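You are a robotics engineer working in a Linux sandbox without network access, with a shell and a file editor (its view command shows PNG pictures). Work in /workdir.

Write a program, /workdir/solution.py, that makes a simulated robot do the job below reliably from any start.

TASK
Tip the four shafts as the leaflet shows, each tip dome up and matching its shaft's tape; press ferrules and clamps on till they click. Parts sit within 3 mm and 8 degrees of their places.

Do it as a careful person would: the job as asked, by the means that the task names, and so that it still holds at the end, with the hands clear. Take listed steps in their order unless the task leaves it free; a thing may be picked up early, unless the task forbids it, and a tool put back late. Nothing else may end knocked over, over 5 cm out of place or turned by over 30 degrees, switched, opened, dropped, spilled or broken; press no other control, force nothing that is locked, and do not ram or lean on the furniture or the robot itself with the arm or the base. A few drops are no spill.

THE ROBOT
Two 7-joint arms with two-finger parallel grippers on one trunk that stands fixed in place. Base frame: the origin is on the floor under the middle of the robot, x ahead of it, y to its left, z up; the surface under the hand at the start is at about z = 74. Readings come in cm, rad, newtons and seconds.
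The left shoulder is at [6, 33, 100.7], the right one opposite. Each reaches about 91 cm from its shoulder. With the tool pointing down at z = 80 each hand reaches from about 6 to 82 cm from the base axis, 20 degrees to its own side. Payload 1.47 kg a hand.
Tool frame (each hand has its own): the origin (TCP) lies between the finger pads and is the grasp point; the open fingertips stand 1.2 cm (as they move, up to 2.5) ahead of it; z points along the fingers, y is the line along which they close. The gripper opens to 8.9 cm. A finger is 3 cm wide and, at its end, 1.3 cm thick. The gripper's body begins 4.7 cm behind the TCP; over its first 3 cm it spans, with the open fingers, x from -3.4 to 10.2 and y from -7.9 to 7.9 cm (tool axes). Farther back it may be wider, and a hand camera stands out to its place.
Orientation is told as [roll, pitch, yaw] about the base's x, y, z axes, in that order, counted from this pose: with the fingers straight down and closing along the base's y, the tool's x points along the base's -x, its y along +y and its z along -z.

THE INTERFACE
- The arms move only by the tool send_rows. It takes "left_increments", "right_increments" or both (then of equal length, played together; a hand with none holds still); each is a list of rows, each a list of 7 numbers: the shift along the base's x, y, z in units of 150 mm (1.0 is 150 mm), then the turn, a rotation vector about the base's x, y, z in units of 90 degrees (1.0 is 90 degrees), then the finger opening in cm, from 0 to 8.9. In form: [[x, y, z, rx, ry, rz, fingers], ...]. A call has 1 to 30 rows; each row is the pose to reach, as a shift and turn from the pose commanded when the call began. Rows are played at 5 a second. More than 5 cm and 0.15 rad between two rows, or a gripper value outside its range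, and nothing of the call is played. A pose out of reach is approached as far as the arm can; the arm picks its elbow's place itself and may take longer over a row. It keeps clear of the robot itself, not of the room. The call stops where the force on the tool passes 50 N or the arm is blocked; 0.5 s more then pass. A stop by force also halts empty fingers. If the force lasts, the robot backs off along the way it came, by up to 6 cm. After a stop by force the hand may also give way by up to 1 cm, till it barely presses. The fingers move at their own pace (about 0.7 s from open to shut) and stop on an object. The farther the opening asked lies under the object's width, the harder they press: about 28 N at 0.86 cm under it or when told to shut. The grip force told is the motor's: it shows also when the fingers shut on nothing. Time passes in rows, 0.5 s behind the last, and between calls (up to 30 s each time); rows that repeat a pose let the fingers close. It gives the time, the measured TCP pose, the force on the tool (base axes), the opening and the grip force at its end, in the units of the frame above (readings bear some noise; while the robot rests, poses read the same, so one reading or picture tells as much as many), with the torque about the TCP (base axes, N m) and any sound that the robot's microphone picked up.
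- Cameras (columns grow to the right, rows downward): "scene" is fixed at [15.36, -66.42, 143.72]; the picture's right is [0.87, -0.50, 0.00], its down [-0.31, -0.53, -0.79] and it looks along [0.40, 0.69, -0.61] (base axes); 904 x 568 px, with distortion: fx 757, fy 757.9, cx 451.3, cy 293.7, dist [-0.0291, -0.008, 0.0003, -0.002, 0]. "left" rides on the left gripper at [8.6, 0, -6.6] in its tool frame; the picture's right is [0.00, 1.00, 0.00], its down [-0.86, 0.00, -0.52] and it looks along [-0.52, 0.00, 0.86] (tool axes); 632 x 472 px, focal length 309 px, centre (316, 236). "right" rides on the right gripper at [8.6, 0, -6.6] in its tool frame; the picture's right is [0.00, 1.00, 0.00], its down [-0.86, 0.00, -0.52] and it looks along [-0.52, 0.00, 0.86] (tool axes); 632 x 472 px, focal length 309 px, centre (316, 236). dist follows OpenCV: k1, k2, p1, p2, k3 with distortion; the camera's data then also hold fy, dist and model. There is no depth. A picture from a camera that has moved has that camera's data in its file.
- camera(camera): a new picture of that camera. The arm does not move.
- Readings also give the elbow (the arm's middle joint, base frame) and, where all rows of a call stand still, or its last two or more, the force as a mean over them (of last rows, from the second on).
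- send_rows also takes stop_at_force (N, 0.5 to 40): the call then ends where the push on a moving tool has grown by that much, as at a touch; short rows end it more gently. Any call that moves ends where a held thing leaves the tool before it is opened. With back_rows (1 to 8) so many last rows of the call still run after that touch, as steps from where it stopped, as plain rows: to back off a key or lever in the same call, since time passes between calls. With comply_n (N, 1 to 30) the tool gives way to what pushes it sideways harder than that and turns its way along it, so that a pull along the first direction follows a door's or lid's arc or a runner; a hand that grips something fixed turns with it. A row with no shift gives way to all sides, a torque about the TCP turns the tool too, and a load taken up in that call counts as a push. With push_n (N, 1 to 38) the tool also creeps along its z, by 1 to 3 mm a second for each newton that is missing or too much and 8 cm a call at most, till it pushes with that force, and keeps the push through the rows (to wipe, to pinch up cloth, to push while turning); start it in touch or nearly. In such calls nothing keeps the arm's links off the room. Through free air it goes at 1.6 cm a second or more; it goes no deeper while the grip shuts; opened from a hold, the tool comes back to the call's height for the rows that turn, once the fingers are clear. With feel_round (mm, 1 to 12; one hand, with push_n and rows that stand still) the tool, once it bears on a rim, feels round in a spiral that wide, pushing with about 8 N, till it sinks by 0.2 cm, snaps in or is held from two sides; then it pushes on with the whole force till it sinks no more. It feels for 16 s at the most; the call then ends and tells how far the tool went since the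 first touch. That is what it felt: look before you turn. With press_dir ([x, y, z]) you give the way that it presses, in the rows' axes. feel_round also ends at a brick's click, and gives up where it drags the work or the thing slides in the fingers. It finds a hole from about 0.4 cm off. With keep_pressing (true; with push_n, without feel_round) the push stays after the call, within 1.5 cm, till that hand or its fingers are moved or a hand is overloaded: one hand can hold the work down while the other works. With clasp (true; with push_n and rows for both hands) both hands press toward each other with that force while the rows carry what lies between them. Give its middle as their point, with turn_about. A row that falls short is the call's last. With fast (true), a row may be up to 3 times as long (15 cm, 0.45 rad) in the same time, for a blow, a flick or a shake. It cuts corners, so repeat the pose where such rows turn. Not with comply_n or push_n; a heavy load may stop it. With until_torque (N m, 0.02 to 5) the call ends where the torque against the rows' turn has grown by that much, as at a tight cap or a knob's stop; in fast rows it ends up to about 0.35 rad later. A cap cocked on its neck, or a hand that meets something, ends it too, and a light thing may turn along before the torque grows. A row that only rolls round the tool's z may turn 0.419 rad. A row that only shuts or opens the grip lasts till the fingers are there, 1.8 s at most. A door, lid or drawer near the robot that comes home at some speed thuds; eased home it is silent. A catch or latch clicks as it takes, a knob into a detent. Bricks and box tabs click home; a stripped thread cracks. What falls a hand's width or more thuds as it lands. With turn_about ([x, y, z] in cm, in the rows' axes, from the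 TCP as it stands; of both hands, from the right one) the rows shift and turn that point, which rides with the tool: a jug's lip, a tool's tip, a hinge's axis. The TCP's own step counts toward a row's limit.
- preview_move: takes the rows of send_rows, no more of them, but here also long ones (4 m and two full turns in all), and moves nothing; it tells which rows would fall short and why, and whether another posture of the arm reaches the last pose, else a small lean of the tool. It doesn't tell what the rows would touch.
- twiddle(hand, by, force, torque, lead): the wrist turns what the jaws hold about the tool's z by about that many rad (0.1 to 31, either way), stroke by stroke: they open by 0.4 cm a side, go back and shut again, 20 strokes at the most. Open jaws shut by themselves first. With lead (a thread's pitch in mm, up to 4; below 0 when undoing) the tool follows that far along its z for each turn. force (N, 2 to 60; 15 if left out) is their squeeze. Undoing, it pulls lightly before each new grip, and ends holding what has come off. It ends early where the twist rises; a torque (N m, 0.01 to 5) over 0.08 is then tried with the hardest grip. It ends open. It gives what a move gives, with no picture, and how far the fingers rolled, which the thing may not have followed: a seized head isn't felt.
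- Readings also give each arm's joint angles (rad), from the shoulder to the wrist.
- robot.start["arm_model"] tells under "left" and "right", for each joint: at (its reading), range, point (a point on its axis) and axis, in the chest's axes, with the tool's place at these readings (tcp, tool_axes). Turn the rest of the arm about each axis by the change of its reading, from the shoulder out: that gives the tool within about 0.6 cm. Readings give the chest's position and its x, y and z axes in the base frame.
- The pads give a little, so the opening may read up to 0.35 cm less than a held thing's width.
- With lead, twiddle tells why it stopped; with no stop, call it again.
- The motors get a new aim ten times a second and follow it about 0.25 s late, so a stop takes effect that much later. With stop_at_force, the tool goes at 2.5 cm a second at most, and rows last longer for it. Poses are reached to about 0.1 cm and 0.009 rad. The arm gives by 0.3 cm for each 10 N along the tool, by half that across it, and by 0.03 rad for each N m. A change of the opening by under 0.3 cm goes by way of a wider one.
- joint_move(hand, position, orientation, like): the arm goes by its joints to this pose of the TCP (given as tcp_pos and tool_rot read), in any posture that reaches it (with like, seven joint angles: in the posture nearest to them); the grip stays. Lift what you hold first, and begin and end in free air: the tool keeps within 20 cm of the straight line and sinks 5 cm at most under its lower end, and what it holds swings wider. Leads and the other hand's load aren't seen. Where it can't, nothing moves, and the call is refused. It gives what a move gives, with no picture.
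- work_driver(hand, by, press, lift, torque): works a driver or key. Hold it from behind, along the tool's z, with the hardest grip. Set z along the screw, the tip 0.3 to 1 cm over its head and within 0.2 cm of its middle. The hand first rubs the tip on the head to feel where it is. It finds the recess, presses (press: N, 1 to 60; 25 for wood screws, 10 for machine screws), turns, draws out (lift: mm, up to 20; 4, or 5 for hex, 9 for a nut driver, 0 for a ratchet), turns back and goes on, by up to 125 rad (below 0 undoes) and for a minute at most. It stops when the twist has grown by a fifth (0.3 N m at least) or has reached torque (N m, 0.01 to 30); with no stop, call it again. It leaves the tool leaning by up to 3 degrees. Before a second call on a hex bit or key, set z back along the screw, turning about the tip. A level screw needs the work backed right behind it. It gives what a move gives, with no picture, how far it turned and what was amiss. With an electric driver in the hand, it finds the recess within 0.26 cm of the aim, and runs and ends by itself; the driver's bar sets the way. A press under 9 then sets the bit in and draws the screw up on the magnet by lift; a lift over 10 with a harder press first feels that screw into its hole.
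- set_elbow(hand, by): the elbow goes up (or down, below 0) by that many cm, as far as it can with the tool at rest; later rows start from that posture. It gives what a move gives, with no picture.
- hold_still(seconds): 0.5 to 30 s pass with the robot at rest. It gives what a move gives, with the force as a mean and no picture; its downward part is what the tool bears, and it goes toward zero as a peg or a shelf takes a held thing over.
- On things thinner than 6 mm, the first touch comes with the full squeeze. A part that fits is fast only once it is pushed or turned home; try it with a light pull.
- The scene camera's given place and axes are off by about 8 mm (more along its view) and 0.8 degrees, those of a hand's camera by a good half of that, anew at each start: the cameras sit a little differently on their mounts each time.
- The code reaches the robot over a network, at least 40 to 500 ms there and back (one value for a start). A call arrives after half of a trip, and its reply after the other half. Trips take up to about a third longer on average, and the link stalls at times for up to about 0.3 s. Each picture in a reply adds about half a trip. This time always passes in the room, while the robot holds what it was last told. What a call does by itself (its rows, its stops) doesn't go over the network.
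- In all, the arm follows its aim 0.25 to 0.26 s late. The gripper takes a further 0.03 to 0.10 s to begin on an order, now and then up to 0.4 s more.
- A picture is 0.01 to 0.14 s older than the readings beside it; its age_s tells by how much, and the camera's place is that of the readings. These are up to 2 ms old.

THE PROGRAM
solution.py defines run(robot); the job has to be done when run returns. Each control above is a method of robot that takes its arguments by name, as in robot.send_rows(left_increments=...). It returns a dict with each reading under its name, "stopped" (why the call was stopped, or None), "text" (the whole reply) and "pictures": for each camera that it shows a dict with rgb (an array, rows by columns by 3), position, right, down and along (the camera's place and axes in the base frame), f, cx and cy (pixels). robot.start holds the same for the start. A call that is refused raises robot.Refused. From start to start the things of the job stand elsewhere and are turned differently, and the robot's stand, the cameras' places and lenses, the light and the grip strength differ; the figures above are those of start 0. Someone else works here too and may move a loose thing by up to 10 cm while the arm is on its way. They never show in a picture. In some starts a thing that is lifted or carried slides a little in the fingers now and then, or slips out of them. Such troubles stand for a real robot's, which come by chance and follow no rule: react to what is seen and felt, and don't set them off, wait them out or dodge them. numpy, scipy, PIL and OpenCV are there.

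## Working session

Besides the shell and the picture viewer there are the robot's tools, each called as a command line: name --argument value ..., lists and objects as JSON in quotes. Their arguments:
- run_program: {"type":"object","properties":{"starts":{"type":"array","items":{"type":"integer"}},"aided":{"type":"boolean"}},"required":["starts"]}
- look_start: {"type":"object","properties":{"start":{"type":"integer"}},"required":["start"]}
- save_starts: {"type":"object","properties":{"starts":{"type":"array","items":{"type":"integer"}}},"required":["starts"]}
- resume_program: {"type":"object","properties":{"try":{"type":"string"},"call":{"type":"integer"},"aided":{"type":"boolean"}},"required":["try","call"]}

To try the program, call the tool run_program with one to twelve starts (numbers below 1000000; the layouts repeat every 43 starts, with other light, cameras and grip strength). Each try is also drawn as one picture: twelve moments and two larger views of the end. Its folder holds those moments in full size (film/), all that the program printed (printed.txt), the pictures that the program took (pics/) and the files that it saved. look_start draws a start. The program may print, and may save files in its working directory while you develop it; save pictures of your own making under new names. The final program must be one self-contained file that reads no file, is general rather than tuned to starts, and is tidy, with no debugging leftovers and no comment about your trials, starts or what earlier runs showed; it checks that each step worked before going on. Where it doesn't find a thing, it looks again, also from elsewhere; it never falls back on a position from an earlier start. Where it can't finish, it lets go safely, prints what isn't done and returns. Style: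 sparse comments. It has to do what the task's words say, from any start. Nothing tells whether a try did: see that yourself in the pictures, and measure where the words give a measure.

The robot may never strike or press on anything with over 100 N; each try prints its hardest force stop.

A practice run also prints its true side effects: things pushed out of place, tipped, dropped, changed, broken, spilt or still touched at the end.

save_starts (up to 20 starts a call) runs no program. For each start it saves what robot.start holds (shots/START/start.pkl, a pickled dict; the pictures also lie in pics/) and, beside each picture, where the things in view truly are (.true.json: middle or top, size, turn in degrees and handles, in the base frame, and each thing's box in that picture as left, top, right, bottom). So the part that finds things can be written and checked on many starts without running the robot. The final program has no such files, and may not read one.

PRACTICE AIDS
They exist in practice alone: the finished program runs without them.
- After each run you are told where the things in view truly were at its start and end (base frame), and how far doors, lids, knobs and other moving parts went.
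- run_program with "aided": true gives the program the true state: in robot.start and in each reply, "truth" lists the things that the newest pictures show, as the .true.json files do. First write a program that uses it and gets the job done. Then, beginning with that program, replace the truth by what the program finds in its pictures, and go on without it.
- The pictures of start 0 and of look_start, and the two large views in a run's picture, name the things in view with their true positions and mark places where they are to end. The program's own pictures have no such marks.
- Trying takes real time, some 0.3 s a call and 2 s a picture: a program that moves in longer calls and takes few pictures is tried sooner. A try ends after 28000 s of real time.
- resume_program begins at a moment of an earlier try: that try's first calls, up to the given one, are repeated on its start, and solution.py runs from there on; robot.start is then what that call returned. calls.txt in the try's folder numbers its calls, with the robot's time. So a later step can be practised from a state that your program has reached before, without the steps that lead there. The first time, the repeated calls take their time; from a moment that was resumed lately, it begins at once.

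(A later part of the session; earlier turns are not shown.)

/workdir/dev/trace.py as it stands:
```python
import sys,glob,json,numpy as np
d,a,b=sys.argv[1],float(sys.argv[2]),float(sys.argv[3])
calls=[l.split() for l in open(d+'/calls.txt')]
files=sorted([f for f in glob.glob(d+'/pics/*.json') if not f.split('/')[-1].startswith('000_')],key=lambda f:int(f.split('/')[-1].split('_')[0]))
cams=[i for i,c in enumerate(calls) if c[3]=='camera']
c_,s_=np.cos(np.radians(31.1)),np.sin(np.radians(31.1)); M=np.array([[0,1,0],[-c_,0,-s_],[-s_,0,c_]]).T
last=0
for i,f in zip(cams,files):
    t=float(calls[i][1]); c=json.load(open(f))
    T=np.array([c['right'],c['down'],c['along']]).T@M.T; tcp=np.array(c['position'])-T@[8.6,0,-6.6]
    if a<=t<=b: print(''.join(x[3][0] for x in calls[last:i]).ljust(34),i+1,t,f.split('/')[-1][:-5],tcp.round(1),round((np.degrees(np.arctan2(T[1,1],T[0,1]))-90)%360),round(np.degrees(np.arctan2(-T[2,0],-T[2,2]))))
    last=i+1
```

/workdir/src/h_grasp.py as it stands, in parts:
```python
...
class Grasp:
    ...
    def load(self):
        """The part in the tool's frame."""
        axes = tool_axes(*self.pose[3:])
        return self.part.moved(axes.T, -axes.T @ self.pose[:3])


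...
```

View /tmp/a.png

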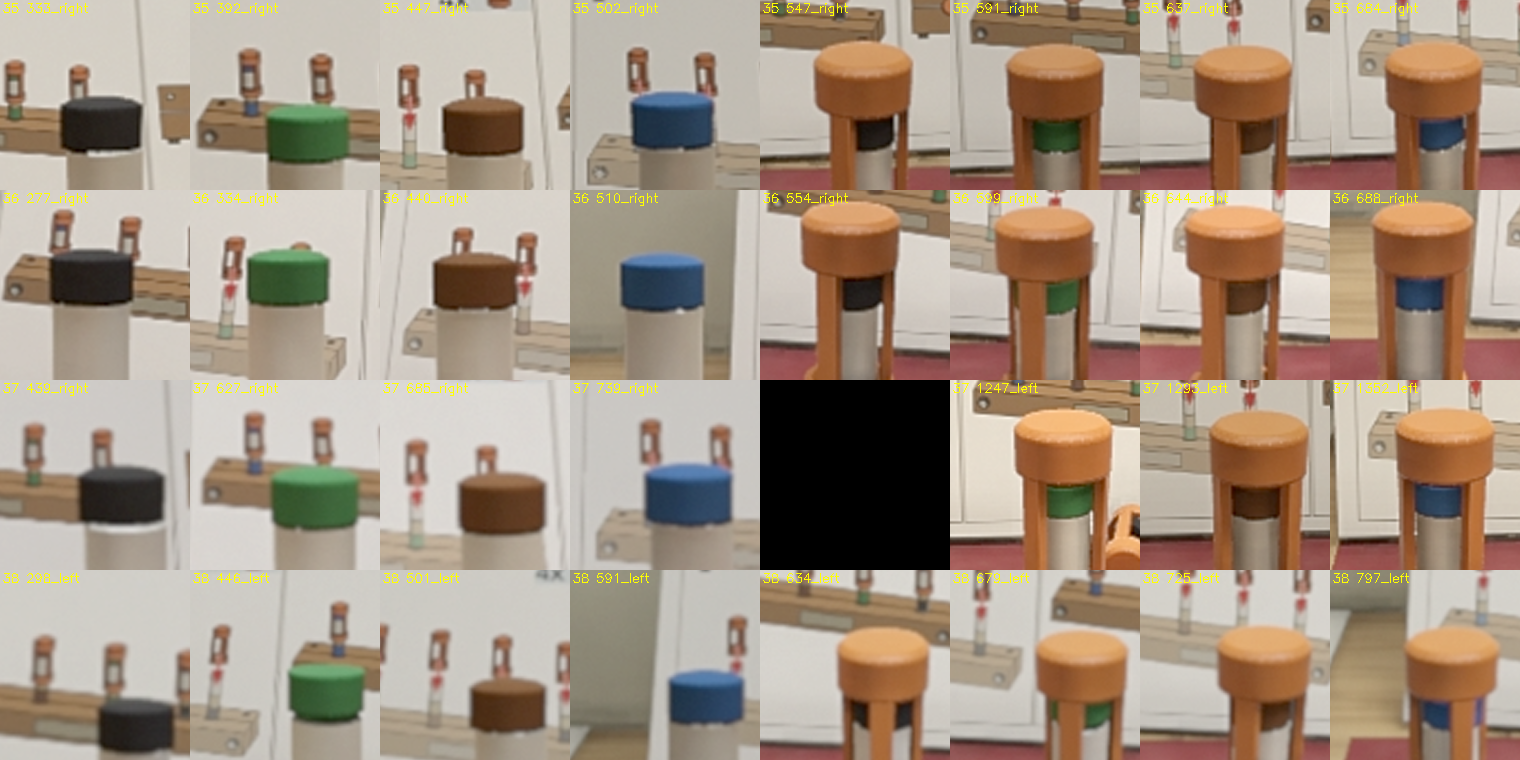

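View /tmp/b.png

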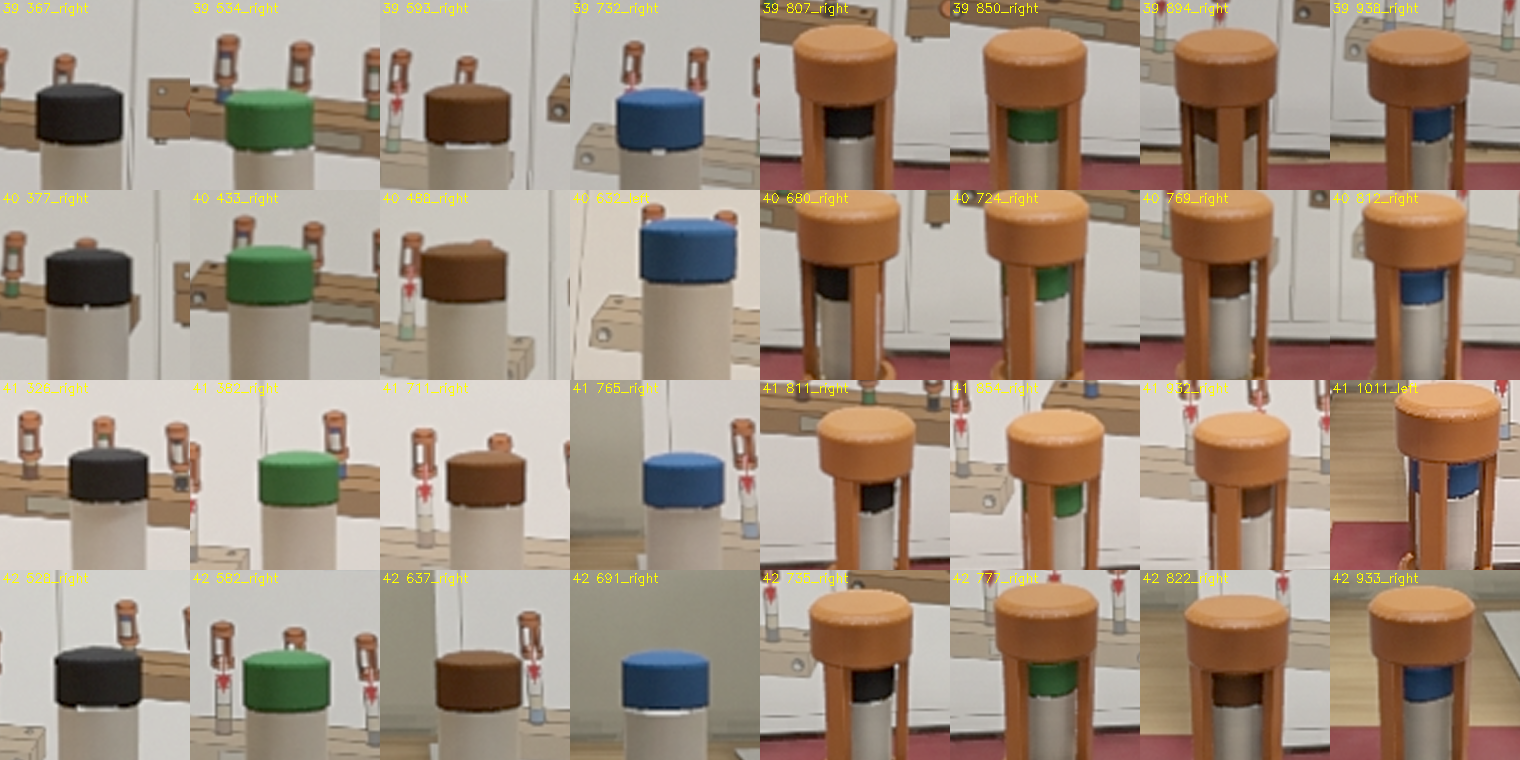

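View /tmp/c.png

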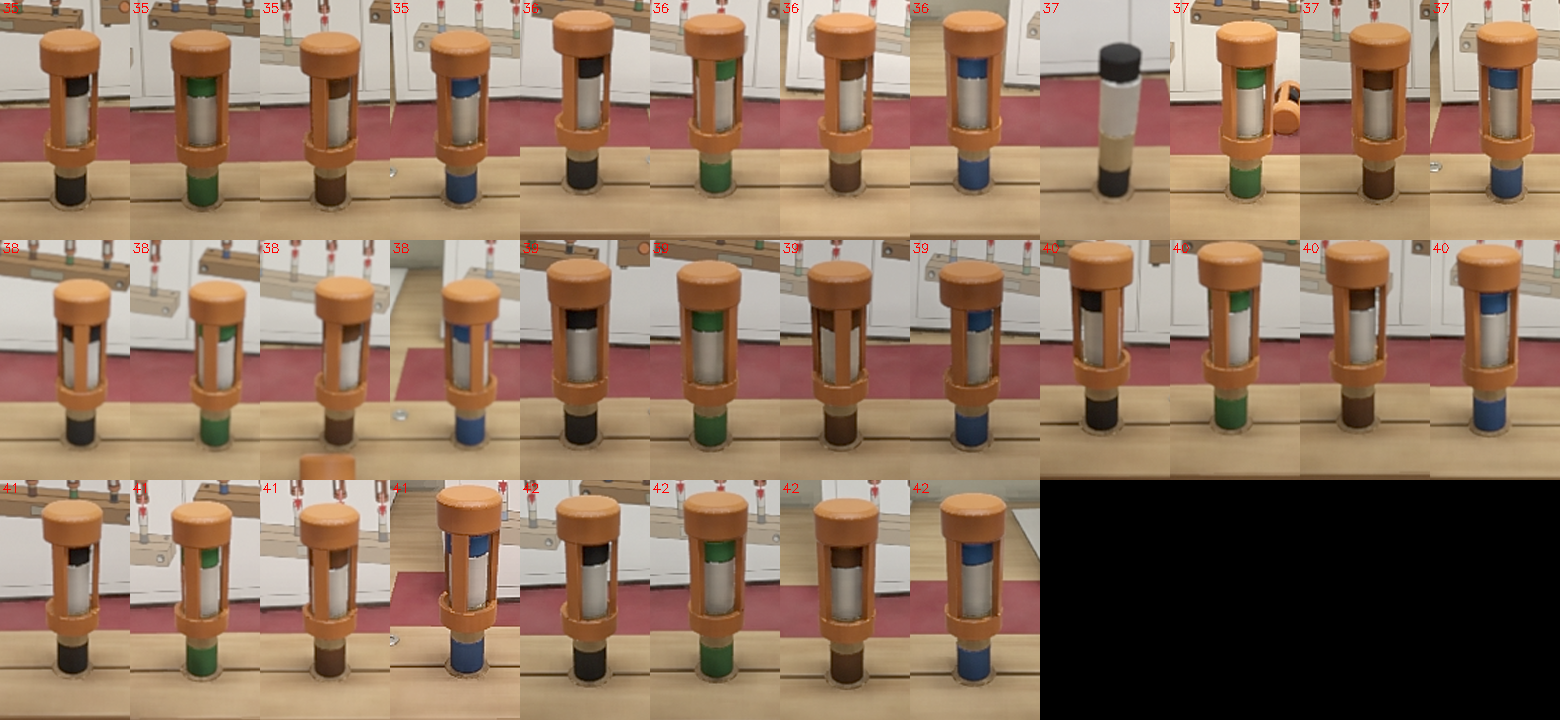

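View /workdir/runs/030_start37/film.png

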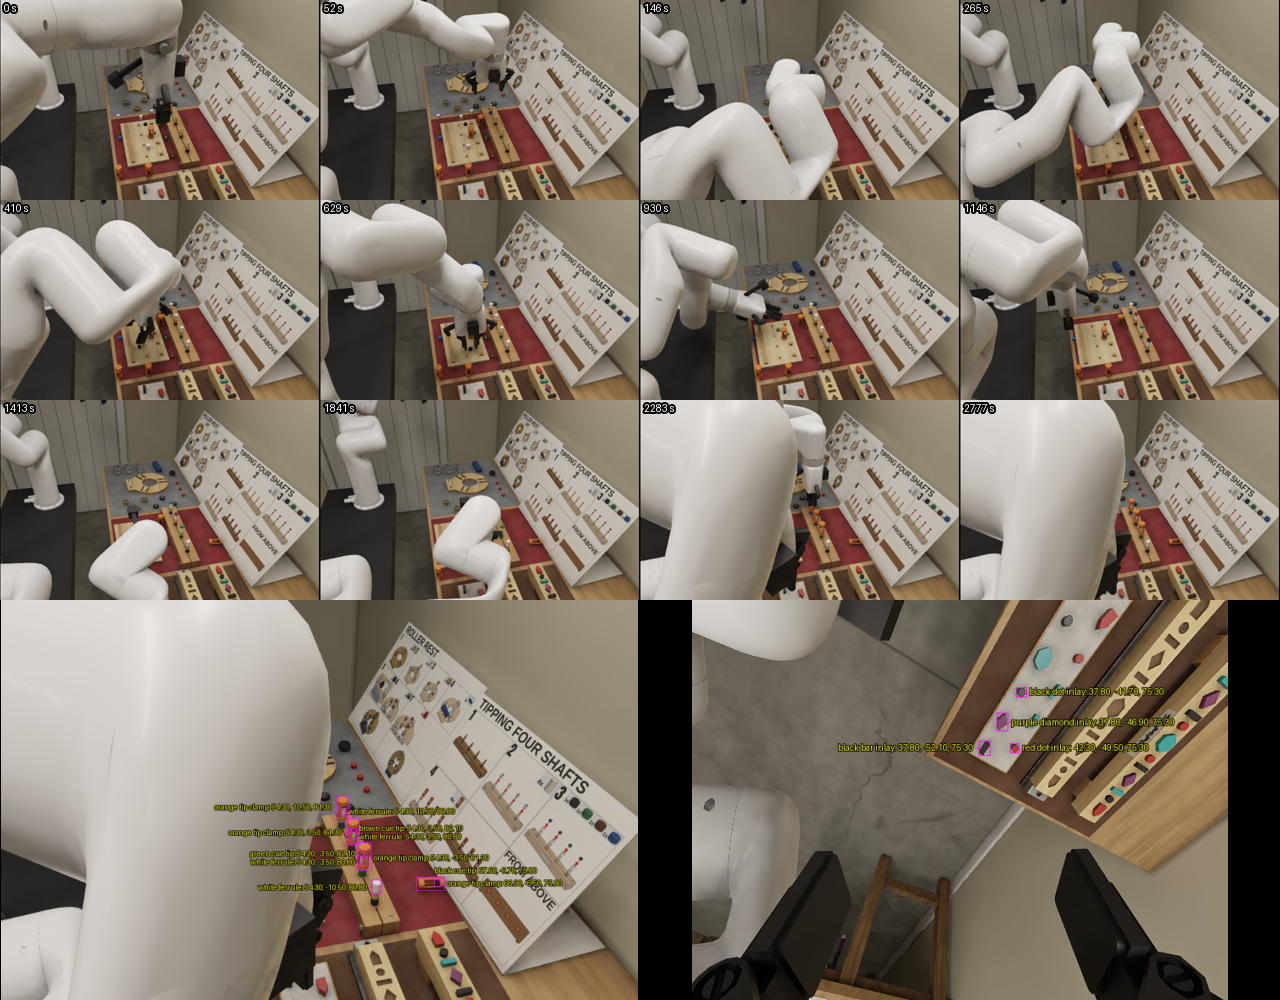

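```bash
cd /workdir; python3 dev/trace.py runs/030_start37 1150 1500; sed -n '690,745p' runs/030_start37/calls.txt | tr '\n' ';'; echo; python3 dev/trace.py runs/030_start38 500 900
python3 - <<'P'
import cv2,json,numpy as np
ims=[]
for f,y in (('298_left',-0.5),('446_left',6.5),('501_left',13.5),('591_left',20.5)):
    c=json.load(open(f'/workdir/runs/030_start38/pics/{f}.json')); src=cv2.imread(f'/workdir/runs/030_start38/pics/{f}.png')
    p=np.array([c['right'],c['down'],c['along']])@(np.array([54.3,y,81.6])-c['position']); m=c['f']*p[:2]/p[2]+[c['cx'],c['cy']]; s=190/(c['f']*1.5/p[2])
    ims.append(cv2.warpAffine((255*(src/255.)**.7).astype(np.uint8),np.array([[-s,0,140+s*m[0]],[0,-s,190+s*m[1]]]),(380,380),flags=cv2.INTER_CUBIC))
cv2.imwrite('/tmp/a.png',np.hstack(ims))
P
```

```text
ss                                 651 1150.5 704_right [29.8  3.6 77.8] 180 0
sssspsss                           660 1166.0 713_right [55.3 10.6 85.9] 360 0
s                                  662 1168.5 715_right [55.4 10.5 85. ] 360 0
sssssssssssssssssss                682 1199.8 735_right [54.2 10.4 86. ] 360 0
sps                                686 1205.6 739_right [53.  10.4 85.8] 0 50
ps                                 689 1209.7 743_right [ 41.2 -14.8  83.8] 360 20
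ps                                 692 1214.6 746_right [ 40.3 -15.7  83.9] 270 20
ps                                 695 1219.4 749_right [ 39.3 -14.7  83.8] 180 20
pssps                              701 1228.7 755_right [ 40.3 -14.7  83.3] 250 1
ss                                 704 1231.7 758_right [ 40.2 -14.6  81.7] 250 0
ssssps                             711 1243.4 765_right [ 54.2 -10.5  90.3] 360 0
s                                  713 1245.9 767_right [ 54.2 -10.5  90.3] 360 0
s                                  715 1248.8 769_right [ 54.3 -10.5  88.8] 360 0
s                                  717 1251.6 771_right [ 54.2 -10.4  88.6] 360 0
sssssssssssssps                    733 1277.9 788_right [ 36.2 -17.2  88.8] 270 -40
ps                                 736 1281.0 791_right [ 52.1 -16.9  88.5] 270 -40
ps                                 739 1283.7 794_right [52.4 -8.9 88.9] 270 -31
ps                                 742 1286.9 797_right [36.4 -9.2 89.2] 270 -31
ps                                 745 1289.7 800_right [36.1 -0.3 89.7] 270 -22
ps                                 748 1292.9 803_right [52.1 -0.8 89.7] 270 -22
ps                                 751 1295.6 806_right [52.4  8.  90.5] 270 -14
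ps                                 754 1298.7 809_right [36.3  8.  90.4] 270 -13
ssjps                              760 1321.9 815_right [ 54.1 -11.6  92.8] 270 20
ps                                 763 1326.7 818_right [ 55.4 -10.6  92.6] 360 20
pss                                767 1334.9 822_right [ 53.4 -10.4  92.6] 180 20
ps                                 770 1340.5 826_right [53.1 -8.9 94.6] 210 20
ps                                 773 1349.9 829_right [54.8 -9.2 94.7] 330 20
ps                                 776 1357.0 832_right [42.7  0.5 85. ] 330 20
ps                                 779 1361.8 835_right [41.4 -0.1 84.9] 240 20
ps                                 782 1366.7 838_right [41.   1.6 85. ] 150 20
psps                               787 1373.8 843_right [41.8  0.9 83.3] 160 0
ss                                 790 1376.3 846_right [41.8  0.8 82.8] 160 0
sssspss                            798 1391.6 854_right [ 54.3 -10.5  90.3] 0 0
pssssssssps                        810 1412.9 867_right [ 36.3 -17.3  88.5] 270 -41
ps                                 813 1415.8 870_right [ 52.  -17.1  88.5] 270 -41
ps                                 816 1418.6 873_right [52.1 -8.9 89. ] 270 -31
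ps                                 819 1421.5 876_right [36.2 -8.8 88.7] 270 -31
ps                                 822 1424.3 879_right [36.1 -0.4 89.9] 270 -23
ps                                 825 1427.2 882_right [52.2 -0.3 90. ] 270 -22
ps                                 828 1429.9 885_right [52.2  8.4 90.8] 270 -14
ps                                 831 1432.9 888_right [36.2  8.5 90.7] 270 -14
ps                                 834 1450.3 891_right [ 53.9 -11.3  90. ] 270 20
ps                                 837 1455.1 894_right [ 53.3 -10.5  89.8] 180 20
pss                                841 1463.3 898_right [ 55.1 -10.5  89.8] 360 20
pss                                845 1477.0 902_right [54.2 -9.6 88.8] 90 20
ps                                 848 1484.0 905_right [53.5 -9.9 89. ] 135 20
pss                                852 1495.5 910_right [ 36.1 -17.3  88.3] 270 -41
ps                                 855 1498.4 913_right [ 52.4 -17.4  88.3] 270 -41
690 1210.1 s preview_move;691 1214.3 s send_rows;692 1214.6 s camera;693 1215.0 s preview_move;694 1219.2 s send_rows;695 1219.4 s camera;696 1222.0 s preview_move;697 1222.9 s send_rows;698 1224.5 s send_rows;699 1224.7 s preview_move;700 1228.5 s send_rows;701 1228.7 s camera;702 1229.8 s send_rows;703 1231.5 s send_rows;704 1231.7 s camera;705 1232.9 s send_rows;706 1235.1 s send_rows;707 1236.5 s send_rows;708 1237.8 s send_rows;709 1238.0 s preview_move;710 1243.2 s send_rows;711 1243.4 s camera;712 1245.7 s send_rows;713 1245.9 s camera;714 1248.5 s send_rows;715 1248.8 s camera;716 1251.3 s send_rows;717 1251.6 s camera;718 1253.8 s send_rows;719 1256.0 s send_rows;720 1257.9 s send_rows;721 1259.5 s send_rows;722 1260.9 s send_rows;723 1262.3 s send_rows;724 1263.6 s send_rows;725 1265.3 s send_rows;726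 1266.8 s send_rows;727 1268.3 s send_rows;728 1269.7 s send_rows;729 1271.1 s send_rows;730 1272.8 s send_rows;731 1273.1 s preview_move;732 1277.6 s send_rows;733 1277.9 s camera;734 1278.2 s preview_move;735 1280.8 s send_rows;736 1281.0 s camera;737 1281.4 s preview_move;738 1283.5 s send_rows;739 1283.7 s camera;740 1284.1 s preview_move;741 1286.7 s send_rows;742 1286.9 s camera;743 1287.3 s preview_move;744 1289.5 s send_rows;745 1289.7 s camera;
sssssssssssssssssss                254 515.2 290_left [54.5 -0.7 85.6] 0 0
sps                                258 521.9 294_left [53.3 -0.9 86. ] 0 50
ps                                 261 525.6 298_left [51.6 -0.9 84. ] 0 40
ps                                 264 530.0 301_left [51.8 20.1 83.4] 360 10
ps                                 267 535.9 304_left [50.2 21.3 83.2] 105 10
ps                                 270 540.6 307_left [51.3 20.9 83.2] 45 10
ps                                 273 547.2 310_left [52.3 21.7 87.3] 45 -15
ps                                 276 554.9 314_left [50.8 21.2 85.7] 75 0
ps                                 279 585.2 318_left [51.2 21.2 83.3] 60 10
ps                                 282 590.7 321_left [51.8 19.4 83.3] 330 10
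ps                                 285 595.0 324_left [51.8 20.5 83.4] 15 10
ps                                 288 601.6 327_left [53.  20.6 87.3] 15 -15
ps                                 291 610.8 330_left [50.3 21.2 85.8] 105 0
psps                               296 627.0 336_left [36.6  9.7 83.3] 91 0
sssssssps                          306 645.3 346_left [36.5 26.7 88.2] 90 -41
ps                                 309 648.8 349_left [52.6 26.7 88.2] 90 -40
ps                                 312 652.1 352_left [52.6 18.6 88.6] 90 -31
ps                                 315 655.6 356_left [36.7 18.7 88.5] 90 -31
ps                                 318 658.9 359_left [36.4 10.  89.4] 90 -22
ps                                 321 662.4 362_left [52.6 10.  89.3] 90 -22
ps                                 324 665.7 365_left [52.6  1.5 90.4] 90 -14
ps                                 327 669.4 368_left [36.4  1.4 90.4] 90 -14
ps                                 330 703.9 372_left [51.2 21.3 83.1] 45 10
pss                                334 713.9 376_left [50.2 19.2 85.4] 255 0
pss                                338 722.2 380_left [50.2 21.2 85.4] 105 0
psps                               343 733.4 385_left [49.3 20.1 83.2] 190 0
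ss                                 346 738.4 389_left [49.2 20.  77.8] 190 0
sssspsss                           355 755.4 398_left [55.9  6.2 85.5] 0 0
s                                  357 758.4 400_left [55.3  6.3 84.9] 0 0
sssssssssssssssssss                377 793.4 421_left [54.5  6.1 85.8] 0 0
sssssssssssss                      391 820.3 436_left [54.3  6.3 85.9] 0 0
sps                                395 826.8 440_left [53.4  6.1 85.8] 0 50
ps                                 398 830.4 443_left [51.7  6.1 84.1] 0 40
ps                                 401 834.1 446_left [54.3  6.2 87. ] 0 55
ps                                 404 838.8 449_left [33.3 16.4 82.8] 0 10
ps                                 407 845.3 452_left [31.6 17.4 83.1] 120 10
ps                                 410 851.7 455_left [31.6 15.1 83.1] 240 10
pssps                              416 862.7 461_left [31.1 16.2 83.3] 180 0
ss                                 419 867.8 465_left [31.2 16.2 77.7] 180 0
sssspsss                           428 884.3 474_left [55.6 13.1 85.6] 0 0
s                                  430 887.5 476_left [55.1 13.3 85. ] 0 0
```

View /tmp/a.png

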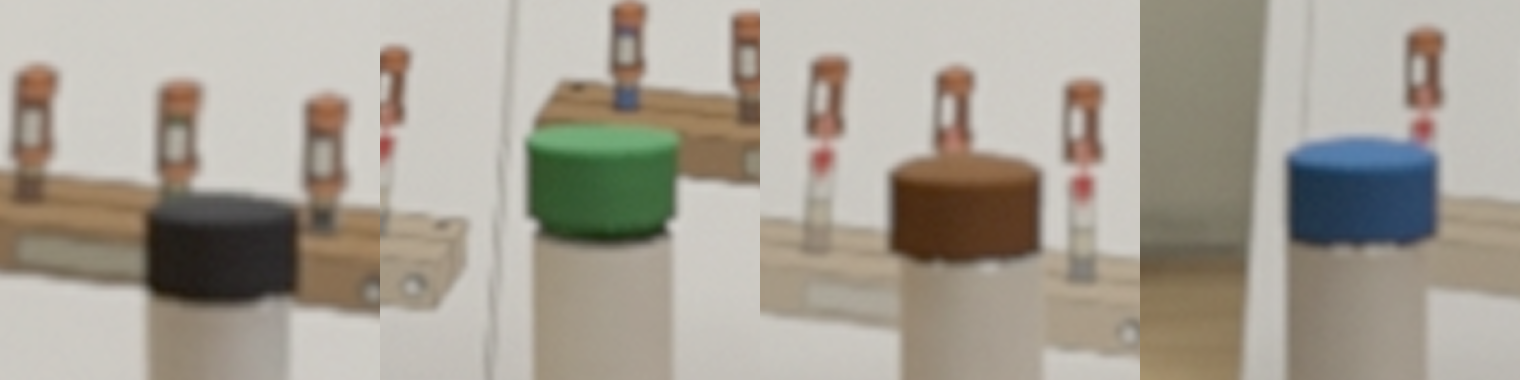

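```bash
cd /workdir; cat src/f_parts.py src/c_shapes.py
```

```text
RING = np.array([turn(angle)[:2, 0] for angle in range(0, 360, 30)])
DISC = np.array([spot for spot in itertools.product(np.linspace(-1, 1, 21), repeat=2) if np.hypot(*spot) <= 1])


class Part:
    """A loose part. Its axis points to the end that belongs on top, where that is known."""

    def __init__(self, kind, centre, axis, score, known_way=False):
        self.kind, self.centre, self.axis, self.score, self.known_way = kind, centre, axis, score, known_way
        self.shape = shape_of(kind)

    @property
    def lean(self):
        return np.degrees(np.arccos(np.clip(self.axis[2], -1, 1)))

    @property
    def bottom(self):
        return self.centre[2] - drop(self.shape, self.axis)

    def solid(self):
        side = unit(np.cross(self.axis, [0.6, 0.8, 0.1]))
        half = [self.shape.radius, self.shape.radius, self.shape.half + (DOME if self.shape is TIP else 0)]
        return Solid(self.centre, half, np.column_stack([side, np.cross(self.axis, side), self.axis]), rounded=True)

    def disc(self, spots, end):
        """Points on an end face, from spots on the unit disc."""
        return self.centre + np.column_stack([self.shape.radius * spots, np.full(len(spots), end * self.shape.half)]) @ self.solid().axes.T

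    def skin(self):
        return np.vstack([self.disc(RING, end) for end in (-1, 0, 1)])

    def moved(self, rotation, shift):
        return Part(self.kind, rotation @ self.centre + shift, rotation @ self.axis, self.score, self.known_way)


def among(part, others):
    """How many of the others are of the part's kind and at its place."""
    return sum(other.kind == part.kind and np.linalg.norm(other.centre - part.centre) < 1.2 for other in others)


def drop(shape, axes):
    """How far below its middle a body reaches."""
    return shape.half * np.abs(axes[..., 2]) + shape.radius * np.hypot(axes[..., 0], axes[..., 1])


def find_seeds(views, station, kind, count, near=None, reach=0.0):
    """The places where the views agree on a blob of the part's colour, strongest first."""
    cell, size = 0.2, shape_of(kind).radius
    us, vs, heights = np.arange(-26, station.leaflet + 2, cell), np.arange(-30, 30, cell), np.arange(0.5, 5.8, 0.4)
    if reach:
        us, vs = (middle + np.arange(-reach - 2, reach + 2, cell) for middle in station.local(near)[:2])
        heights = np.arange(max(near[2] - station.table - 2, 0.5), near[2] - station.table + 2.2, 0.4)
    grid = station.middle + np.stack(np.meshgrid(heights, us, vs, indexing="ij"), -1)[..., [1, 2, 0]] @ station.axes.T
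    total = seen = 0
    for view in views:
        both = sample(np.dstack([view.likeness(kind) * view.clear, view.clear]), view.project(grid))
        total, seen = total + both[..., 0], seen + both[..., 1]
    mean = (total / np.maximum(seen, 2.5)).astype(np.float32)
    strength = np.array([blur(level, 0.4 * size / cell) - blur(level, 1.6 * size / cell) for level in mean])
    for foot in station.shafts:
        strength[(np.linalg.norm((grid - foot)[..., :2], axis=-1) < 1.3) & (grid[..., 2] < foot[2] + 6.3)] = 0
    strength[:, us > station.leaflet - 0.4] = 0
    if reach:
        strength[:, np.linalg.norm((grid[0] - near)[..., :2], axis=-1) > reach] = 0
    seeds = []
    while len(seeds) < count and strength.max() > 0.1:
        seeds.append(grid.reshape(-1, 3)[strength.argmax()])
        strength[:, np.linalg.norm((grid[0] - seeds[-1])[..., :2], axis=-1) < 1.8 * size] = 0
    return seeds


def evidence(views, station, kind, poses, slips=None):
    """How much outline the views bear out for each pose, less a little for hovering in the air."""
    shape, axes = shape_of(kind), unit(poses[:, 3:6])
    total = size = 0
    for k, view in enumerate(views):
        scale = view.focal / np.linalg.norm(view.eye - poses[:, :3].mean(0))
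        borne, shown = view.match(shape.contour(view.eye, poses[:, :3], axes), kind, 0 if slips is None else scale * slips[:, k, None])
        total, size = total + borne - 0.3 * shown, size + scale * (7 * shape.radius + 4 * shape.half) * (1.4 if shape is CLAMP else 1)
    hover = np.abs((poses[:, 2] - drop(shape, axes))[:, None] - station.table - [0, 1, 1.65, 3]).min(1)
    return total / size - 0.06 * np.clip(hover - 0.1, 0, 0.4)


def judged(views, kind, pose):
    return Part(kind, pose[:3], unit(pose[3:6]), shape_score(views, shape_of(kind), pose[None, :3], pose[3:6], kind)[0])


def fit_part(views, station, kind, seed):
    """The pose of a part near the seed that best explains the views."""
    shape = shape_of(kind)
    views = [view for view in views if view.sees(seed) > 0.5]
    if len(views) < 2:
        return Part(kind, seed, UP, 0.0)
    blobs = [blur(view.likeness(kind), 0.4 * shape.radius * view.focal / np.linalg.norm(view.eye - seed)) for view in views]
    inset = max(shape.half - 0.5, 0.2)

    def filled(poses):
        spine = poses[:, None, :3] + np.array([[-inset], [0], [inset]]) * unit(poses[:, None, 3:])
        return np.mean([sample(blob, view.project(spine)) for view, blob in zip(views, blobs)], (0, 2))

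    def score(poses):
        return evidence(views, station, kind, poses) + 0.1 * np.minimum(filled(poses) - 0.5, 0)

    axes = rng.standard_normal((6000, 3))
    axes[:1000] *= [0, 0, 1]
    axes[1000:3000] *= [1, 1, 0]
    axes = unit(axes)
    poses = np.hstack([seed + inset * rng.uniform(-1.3, 1.3, (6000, 1)).clip(-1, 1) * axes + 0.25 * rng.standard_normal(axes.shape), axes])
    fill, fits = filled(poses), []
    spread = np.array([0.15, 0.15, 0.2] + [0.1 / shape.half ** 0.7] * 3)
    for family, free, tries in ((slice(0, 1000), [0, 0, 0], 1), (slice(1000, 3000), [1, 1, 0], 1), (slice(3000, None), [1, 1, 1], 2)):
        some = poses[family][np.argsort(-fill[family])[:250]]
        scores = score(some)
        for _ in range(tries):
            start = some[scores.argmax()]
            fits.append(maximise(score, start, spread * [1, 1, 1, *free], 9, 70))
            scores[np.abs(some[:, 3:] @ start[3:]) > 0.9] -= 0.1
    pose, _ = max(fits, key=lambda fit: fit[1])
    return judged(views, kind, maximise(score, [*pose[:3], *unit(pose[3:])], [0.05] * 6, 8, 70)[0])


def refine_part(views, station, part):
    """Fits the pose anew from close views, each of which may be a little out of register."""
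    def score(poses):
        slips = poses[:, 6:].reshape(len(poses), -1, 2)
        return evidence(views, station, part.kind, poses, slips) - 1.2 * (slips ** 2).mean((1, 2))

    def polish(pose, reach, rounds):
        return maximise(score, pose, reach * np.array([0.1] * 3 + [0.15 / part.shape.half ** 0.5] * 3 + [0.04] * 2 * len(views)), rounds, 140)

    starts = [part.axis] + ([-part.axis] if part.shape is CLAMP else [UP] + [turn(yaw)[0] for yaw in (0, 45, 90, 135)])
    if part.shape is TIP:
        starts += [unit(part.axis + 0.6 * turn(yaw)[0]) for yaw in (0, 90, 180, 270)]
    pose, _ = max((polish([*part.centre, *axis] + [0, 0] * len(views), 1, 9) for axis in starts), key=lambda fit: fit[1])
    pose, _ = polish(pose, 0.4, 10)
    for view, slip in zip(views, pose[6:].reshape(-1, 2)):
        view.centre = view.centre + slip * view.focal / np.linalg.norm(view.eye - pose[:3])
    return judged(views, part.kind, pose)


def end_faces(views, part, end):
    """The log brightness over one end of the part, in each view that shows it."""
    face = part.disc(0.76 * DISC, end)
    return [np.log(view.colour(face).max(1) + 0.02) for view in views
            if end * unit(view.eye - part.centre) @ part.axis > 0.35 and view.sees(face).mean() > 0.95]


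def roughness(faces):
    """How uneven an end looks beyond a smooth shading: about 0.01 if it is closed, and 0.1 if it is open."""
    terms = np.column_stack([DISC, np.ones(len(DISC))])
    return np.median([np.median(np.abs(face - terms @ np.linalg.lstsq(terms, face, rcond=None)[0])) for face in faces])


def dome_shading(faces):
    """How much a tip's face darkens toward its rim: about 0.035 on a dome, and next to nothing on the flat."""
    terms = np.column_stack([(DISC ** 2).sum(1), DISC, np.ones(len(DISC))])
    return -np.median([np.linalg.lstsq(terms, face, rcond=None)[0][0] for face in faces])


def dome_profile(view, tip):
    """About 1 if a side view shows the dome toward the tip's axis, and -1 if at its other end."""
    cell, axis = 0.02, tip.axis
    x, z = np.meshgrid(*[np.arange(-1, 1.01, cell)] * 2)
    plane = tip.centre + x[..., None] * unit(np.cross(axis, tip.centre - view.eye)) + z[..., None] * axis
    patch = blur(np.log(view.colour(plane) + 0.1), 1)
    slopes = [np.linalg.norm(np.gradient(patch, axis=k), axis=-1) for k in (0, 1)]
    level, upright = ((slope / (cv2.dilate(slope, np.ones(window)) + 0.02)) ** 2 for slope, window in zip(slopes, ((9, 1), (1, 9))))
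    across, lit = np.linspace(-0.92, 0.92, 25), abs(axis[2])
    low_sag, high_sag = (TIP.radius * np.sqrt(1 - across ** 2) * (unit(view.eye - tip.centre - end * TIP.half * axis) @ axis) for end in (-1, 1))
    walls = np.array(list(itertools.product((TIP.radius, -TIP.radius), np.linspace(-0.28, 0.28, 6))))

    def fit(way):
        dome = way * DOME * (1 - across ** 2)
        top, rim, foot = TIP.half + np.maximum(abs(high_sag), dome), TIP.half - high_sag, -TIP.half - np.maximum(abs(low_sag), -dome)
        # On a standing tip the lit top parts from the wall at the rim, and a dome shows no edge above that.
        lines = np.column_stack([np.tile(TIP.radius * across, 4), np.concatenate([top, foot, rim, (top + rim) / 2])])
        weights = np.append(np.repeat([1, 1, lit], 25), -1.2 * lit * (way > 0) * (abs(across) < 0.5)) / 75

        def score(changes):
            shift, swell, lean = changes[:, None, :2], changes[:, None, 2:3], changes[:, None, 3:]
            on_lines, on_walls = (sample(edges, (spots * (1 + swell) + lean * spots[:, ::-1] * [-1, 1] + shift + 1) / cell)
                                  for edges, spots in ((level, lines), (upright, walls)))
            return on_lines @ weights + 0.5 * on_walls.mean(1) - changes[:, 2:] ** 2 @ [20, 5]

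        return max(maximise(score, [0, height, 0, 0], [0.08, 0.08, 0.015, 0.02], 10)[1] for height in (-0.12, 0, 0.12))

    return (fit(1) - fit(-1)) / 0.2


def find_top(views, part, before):
    """Turns the part's axis to the end that belongs on top: a tip's dome, or the closed end of the others."""
    votes = [0.8 * before.axis @ part.axis] if before.known_way and among(part, [before]) else []
    for end in (1, -1):
        faces = end_faces(views, part, end)
        if faces and part.shape is not TIP:
            votes.append(end * np.log(0.045 / (roughness(faces) + 1e-3)))
        elif faces and end * part.axis[2] > 0.5:
            votes.append(end * np.clip((dome_shading(faces) - 0.012) / 0.01, -1, 1))
    if part.shape is TIP:
        votes += [dome_profile(view, part) for view in views if abs(unit(view.eye - part.centre) @ part.axis) < 0.15]
    note("  top votes", part.kind, part.axis, np.array(votes))  # DEV
    part.known_way = abs(sum(votes)) > 0.5
    if (sum(votes) if votes else part.axis @ before.axis) < 0:
        part.axis = -part.axis


def has_its_colour(views, part):
    points = np.vstack([part.disc(0.7 * RING, end) for end in ((-0.75, 0.75) if part.shape is CLAMP else (0,))])
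    share = max(np.average(sample(view.likeness(part.kind), view.project(points)), weights=view.sees(points) + 1e-6) for view in views)
    note("  colour", part.kind, round(share, 2))  # DEV
    return share > (0.12 if part.shape is FERRULE else 0.45)
class Shape:
    """A round body. Rims are (radius, height, facing), walls (radius, from, to); a rim that faces
    neither way is only a line round the body."""

    def __init__(self, radius, half, rims=None, walls=None):
        self.radius, self.half = radius, half
        self.rims = rims or [(radius, half, 1), (radius, -half, -1)]
        self.walls = walls or [(radius, -half, half)]

    def contour(self, eye, centres, axes):
        """Points on the edges seen from eye, steps along them, and which side is outside (0: neither)."""
        height = ((eye - centres) * axes).sum(1, keepdims=True)
        level = eye - centres - height * axes
        toward = unit(level)[:, None]
        beside = np.cross(axes[:, None], toward)
        centres, axes, pieces = centres[:, None], axes[:, None], []
        share = np.linspace(-1, 1, 21)[1::2]

        def graze(radius):
            return np.arccos(np.minimum(1, radius / (np.linalg.norm(level, axis=1, keepdims=True) + 1e-9)))

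        def spoke(angle):
            return np.cos(angle)[..., None] * toward + np.sin(angle)[..., None] * beside

        for radius, at, facing in self.rims:
            near, open_to_eye = graze(radius), facing * (height - at) > 0
            arcs = [(near * share, near, -facing * ~open_to_eye)]
            if facing:
                arcs.append((np.pi + (np.pi - near) * share, (np.pi - near) * open_to_eye, facing * open_to_eye))
            for angle, span, outline in arcs:
                pieces.append((centres + at * axes + radius * spoke(angle), spoke(angle + np.pi / 2) * (0.2 * radius * span[..., None]),
                               -outline * np.ones_like(angle)))
        for (radius, low, high), side in itertools.product(self.walls, (1, -1)):
            at = low + (high - low) * (np.arange(5)[:, None] + 0.5) / 5
            points = centres + at * axes + radius * spoke(side * graze(radius))
            pieces.append((points, axes * np.full((5, 1), (high - low) / 5), np.full(points.shape[:2], -side)))
        return [np.concatenate(column, 1) for column in zip(*pieces)]


FERRULE = Shape(0.64, 0.935)
TIP = Shape(0.675, 0.34)
DOME = 0.18
CLAMP = Shape(1.03, 2.3, [(1.0, 2.2, 1), (1.03, 1.29, 0), (1.03, -1.47, 0), (1.03, -2.32, -1)], [(1.03, 1.29, 2.12), (1.03, -2.32, -1.47)])
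SHAFT = Shape(0.64, 0, [(0.39, 7.1, 1), (0.64, 5.7, 0), (0.64, 4.2, 0), (0.64, 3.0, 0)], [(0.39, 6.2, 7.1), (0.64, 3.0, 5.7)])
FERRULED_SHAFT = Shape(0.64, 0, [(0.64, 7.75, 1), (0.64, 5.7, 0), (0.64, 4.2, 0), (0.64, 3.0, 0)], [(0.64, 3.0, 7.7)])
TIPPED_SHAFT = Shape(0.64, 0, [(0.64, 5.7, 0), (0.64, 4.2, 0), (0.64, 3.0, 0)], [(0.64, 3.0, 7.2)])
SHAFT_FOOT = Shape(0.64, 0, [(0.64, 4.2, 0), (0.64, 3.0, 0)], [(0.64, 3.0, 4.8)])


def shape_of(kind):
    return {"ferrule": FERRULE, "clamp": CLAMP}.get(kind, TIP)


def agreement(views, contour_for, kind=None):
    sums = np.sum([view.match(contour_for(view), kind) for view in views], 0)
    return sums[0] / (sums[1] + 20)


def shape_score(views, shape, centres, axes=UP, kind=None):
    axes = unit(axes) + 0 * centres
    return agreement(views, lambda view: shape.contour(view.eye, centres, axes), kind)
```

```bash
cd /workdir; python3 - <<'P'
import cv2,json,numpy as np
def cr(d,f,pt,r,size=300,flip=True):
    c=json.load(open(f'{d}/pics/{f}.json')); src=cv2.imread(f'{d}/pics/{f}.png')
    p=np.array([c['right'],c['down'],c['along']])@(np.array(pt)-c['position']); m=c['f']*p[:2]/p[2]+[c['cx'],c['cy']]; s=size/2/(c['f']*r/p[2])*(-1 if flip else 1)
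    im=cv2.warpAffine((255*(src/255.)**.7).astype(np.uint8),np.array([[s,0,size/2-s*m[0]],[0,s,size/2-s*m[1]]]),(size,size),flags=cv2.INTER_CUBIC)
    cv2.putText(im,f,(2,12),0,.45,(0,255,255)); return im
a=[cr('runs/030_start37',f,[54.3,-10.5,83.5],3.3) for f in ('758_right','765_right','767_right','769_right','771_right')]
a[0]=cr('runs/030_start37','758_right',[40.3,-14.7,77],4)
d='runs/030_start38'
b=[cr(d,f,[50.3,20.5,74.4],1.6) for f in ('372_left','376_left','380_left','385_left','389_left')]
c=[cr(d,f,[54.3,6.5,82],1.6) for f in ('421_left','436_left','440_left','443_left','446_left')]
cv2.imwrite('/tmp/a.png',np.vstack([np.hstack(x) for x in (a,b,c)]))
P
ls runs; cat dev/report.py; grep -h CLAMP runs/02[0-8]*/log.txt | awk '{print $2}' | sort | uniq -c
```

```text
003_start0
004_start14
004_start23
004_start27
004_start4
005_start4
006_start4
007_start4
008_start4
009_start17
009_start27
010_start1
010_start11
010_start13
010_start14
010_start15
010_start19
010_start2
010_start23
010_start28
010_start3
010_start7
010_start8
011_start29
012_start29
013_start29
013_start3
014_start3
015_start27
015_start3
015_start4
015_start8
016_start13
017_start13
017_start14
017_start17
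017_start28
018_start17
019_start15
019_start19
019_start2
019_start7
020_start3
021_start2
022_start2
022_start7
023_start1
023_start11
023_start18
023_start23
023_start28
023_start5
024_start10
024_start22
024_start24
025_start0
025_start13
025_start14
025_start15
025_start17
025_start20
025_start24
025_start26
026_start0
026_start10
027_start10
028_start10
029_start30
029_start31
029_start32
029_start33
029_start34
030_start35
030_start36
030_start37
030_start38
030_start39
030_start40
030_start41
030_start42
import sys,glob,re,pickle,collections
for d in [d for a in sys.argv[1:] for d in sorted(glob.glob(f'/workdir/runs/{a}*'))]:
    L=open(d+'/log.txt').read().split('\n'); last={}; f=open(d+'/kept.pkl','rb'); n=0
    while True:
        try: k=pickle.load(f); n+=1
        except EOFError: break
        for t in k['truth'] or []:
            if 'cue tip' in t['name']: last[t['name'].split()[0]]=(t['centre'],t['tilt'])
    c=collections.Counter(' '.join(l.split()[:2]) if l.startswith(('plan move','make room')) else l.split()[0] for l in L if l.strip())
    print('#',d.split('/')[-1],'pics',n,{k:c[k] for k in ('stock','ready','untwist','preview','plan move','make room','slide')},[l for l in L if l.startswith('stock')][0][6:42])
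    print('  ',last)
    stage=''
    for l in L:
        if l.startswith('====='): stage=l[6:]
        if l.startswith(('TROUBLE','REACH')) or 'thud' in l or (l.startswith('stock') and 'missing []' not in l): print('   ',stage,l[:150])
    print('   domes',[l.split()[3]+'/'+l.split()[-1].strip('>') for l in L if l.startswith('DOME')])
    print('   clamps',[l.split()[1][0]+l.split()[2] for l in L if l.startswith('CLAMP')],'intruder',max(float(l.split()[1]) for l in L if l.startswith('  intruder')))
    print('  ',open(d+'/printed.txt').read().strip().split('\n')[-1])
     69 end
     79 first
      3 freed
     47 pressed
```

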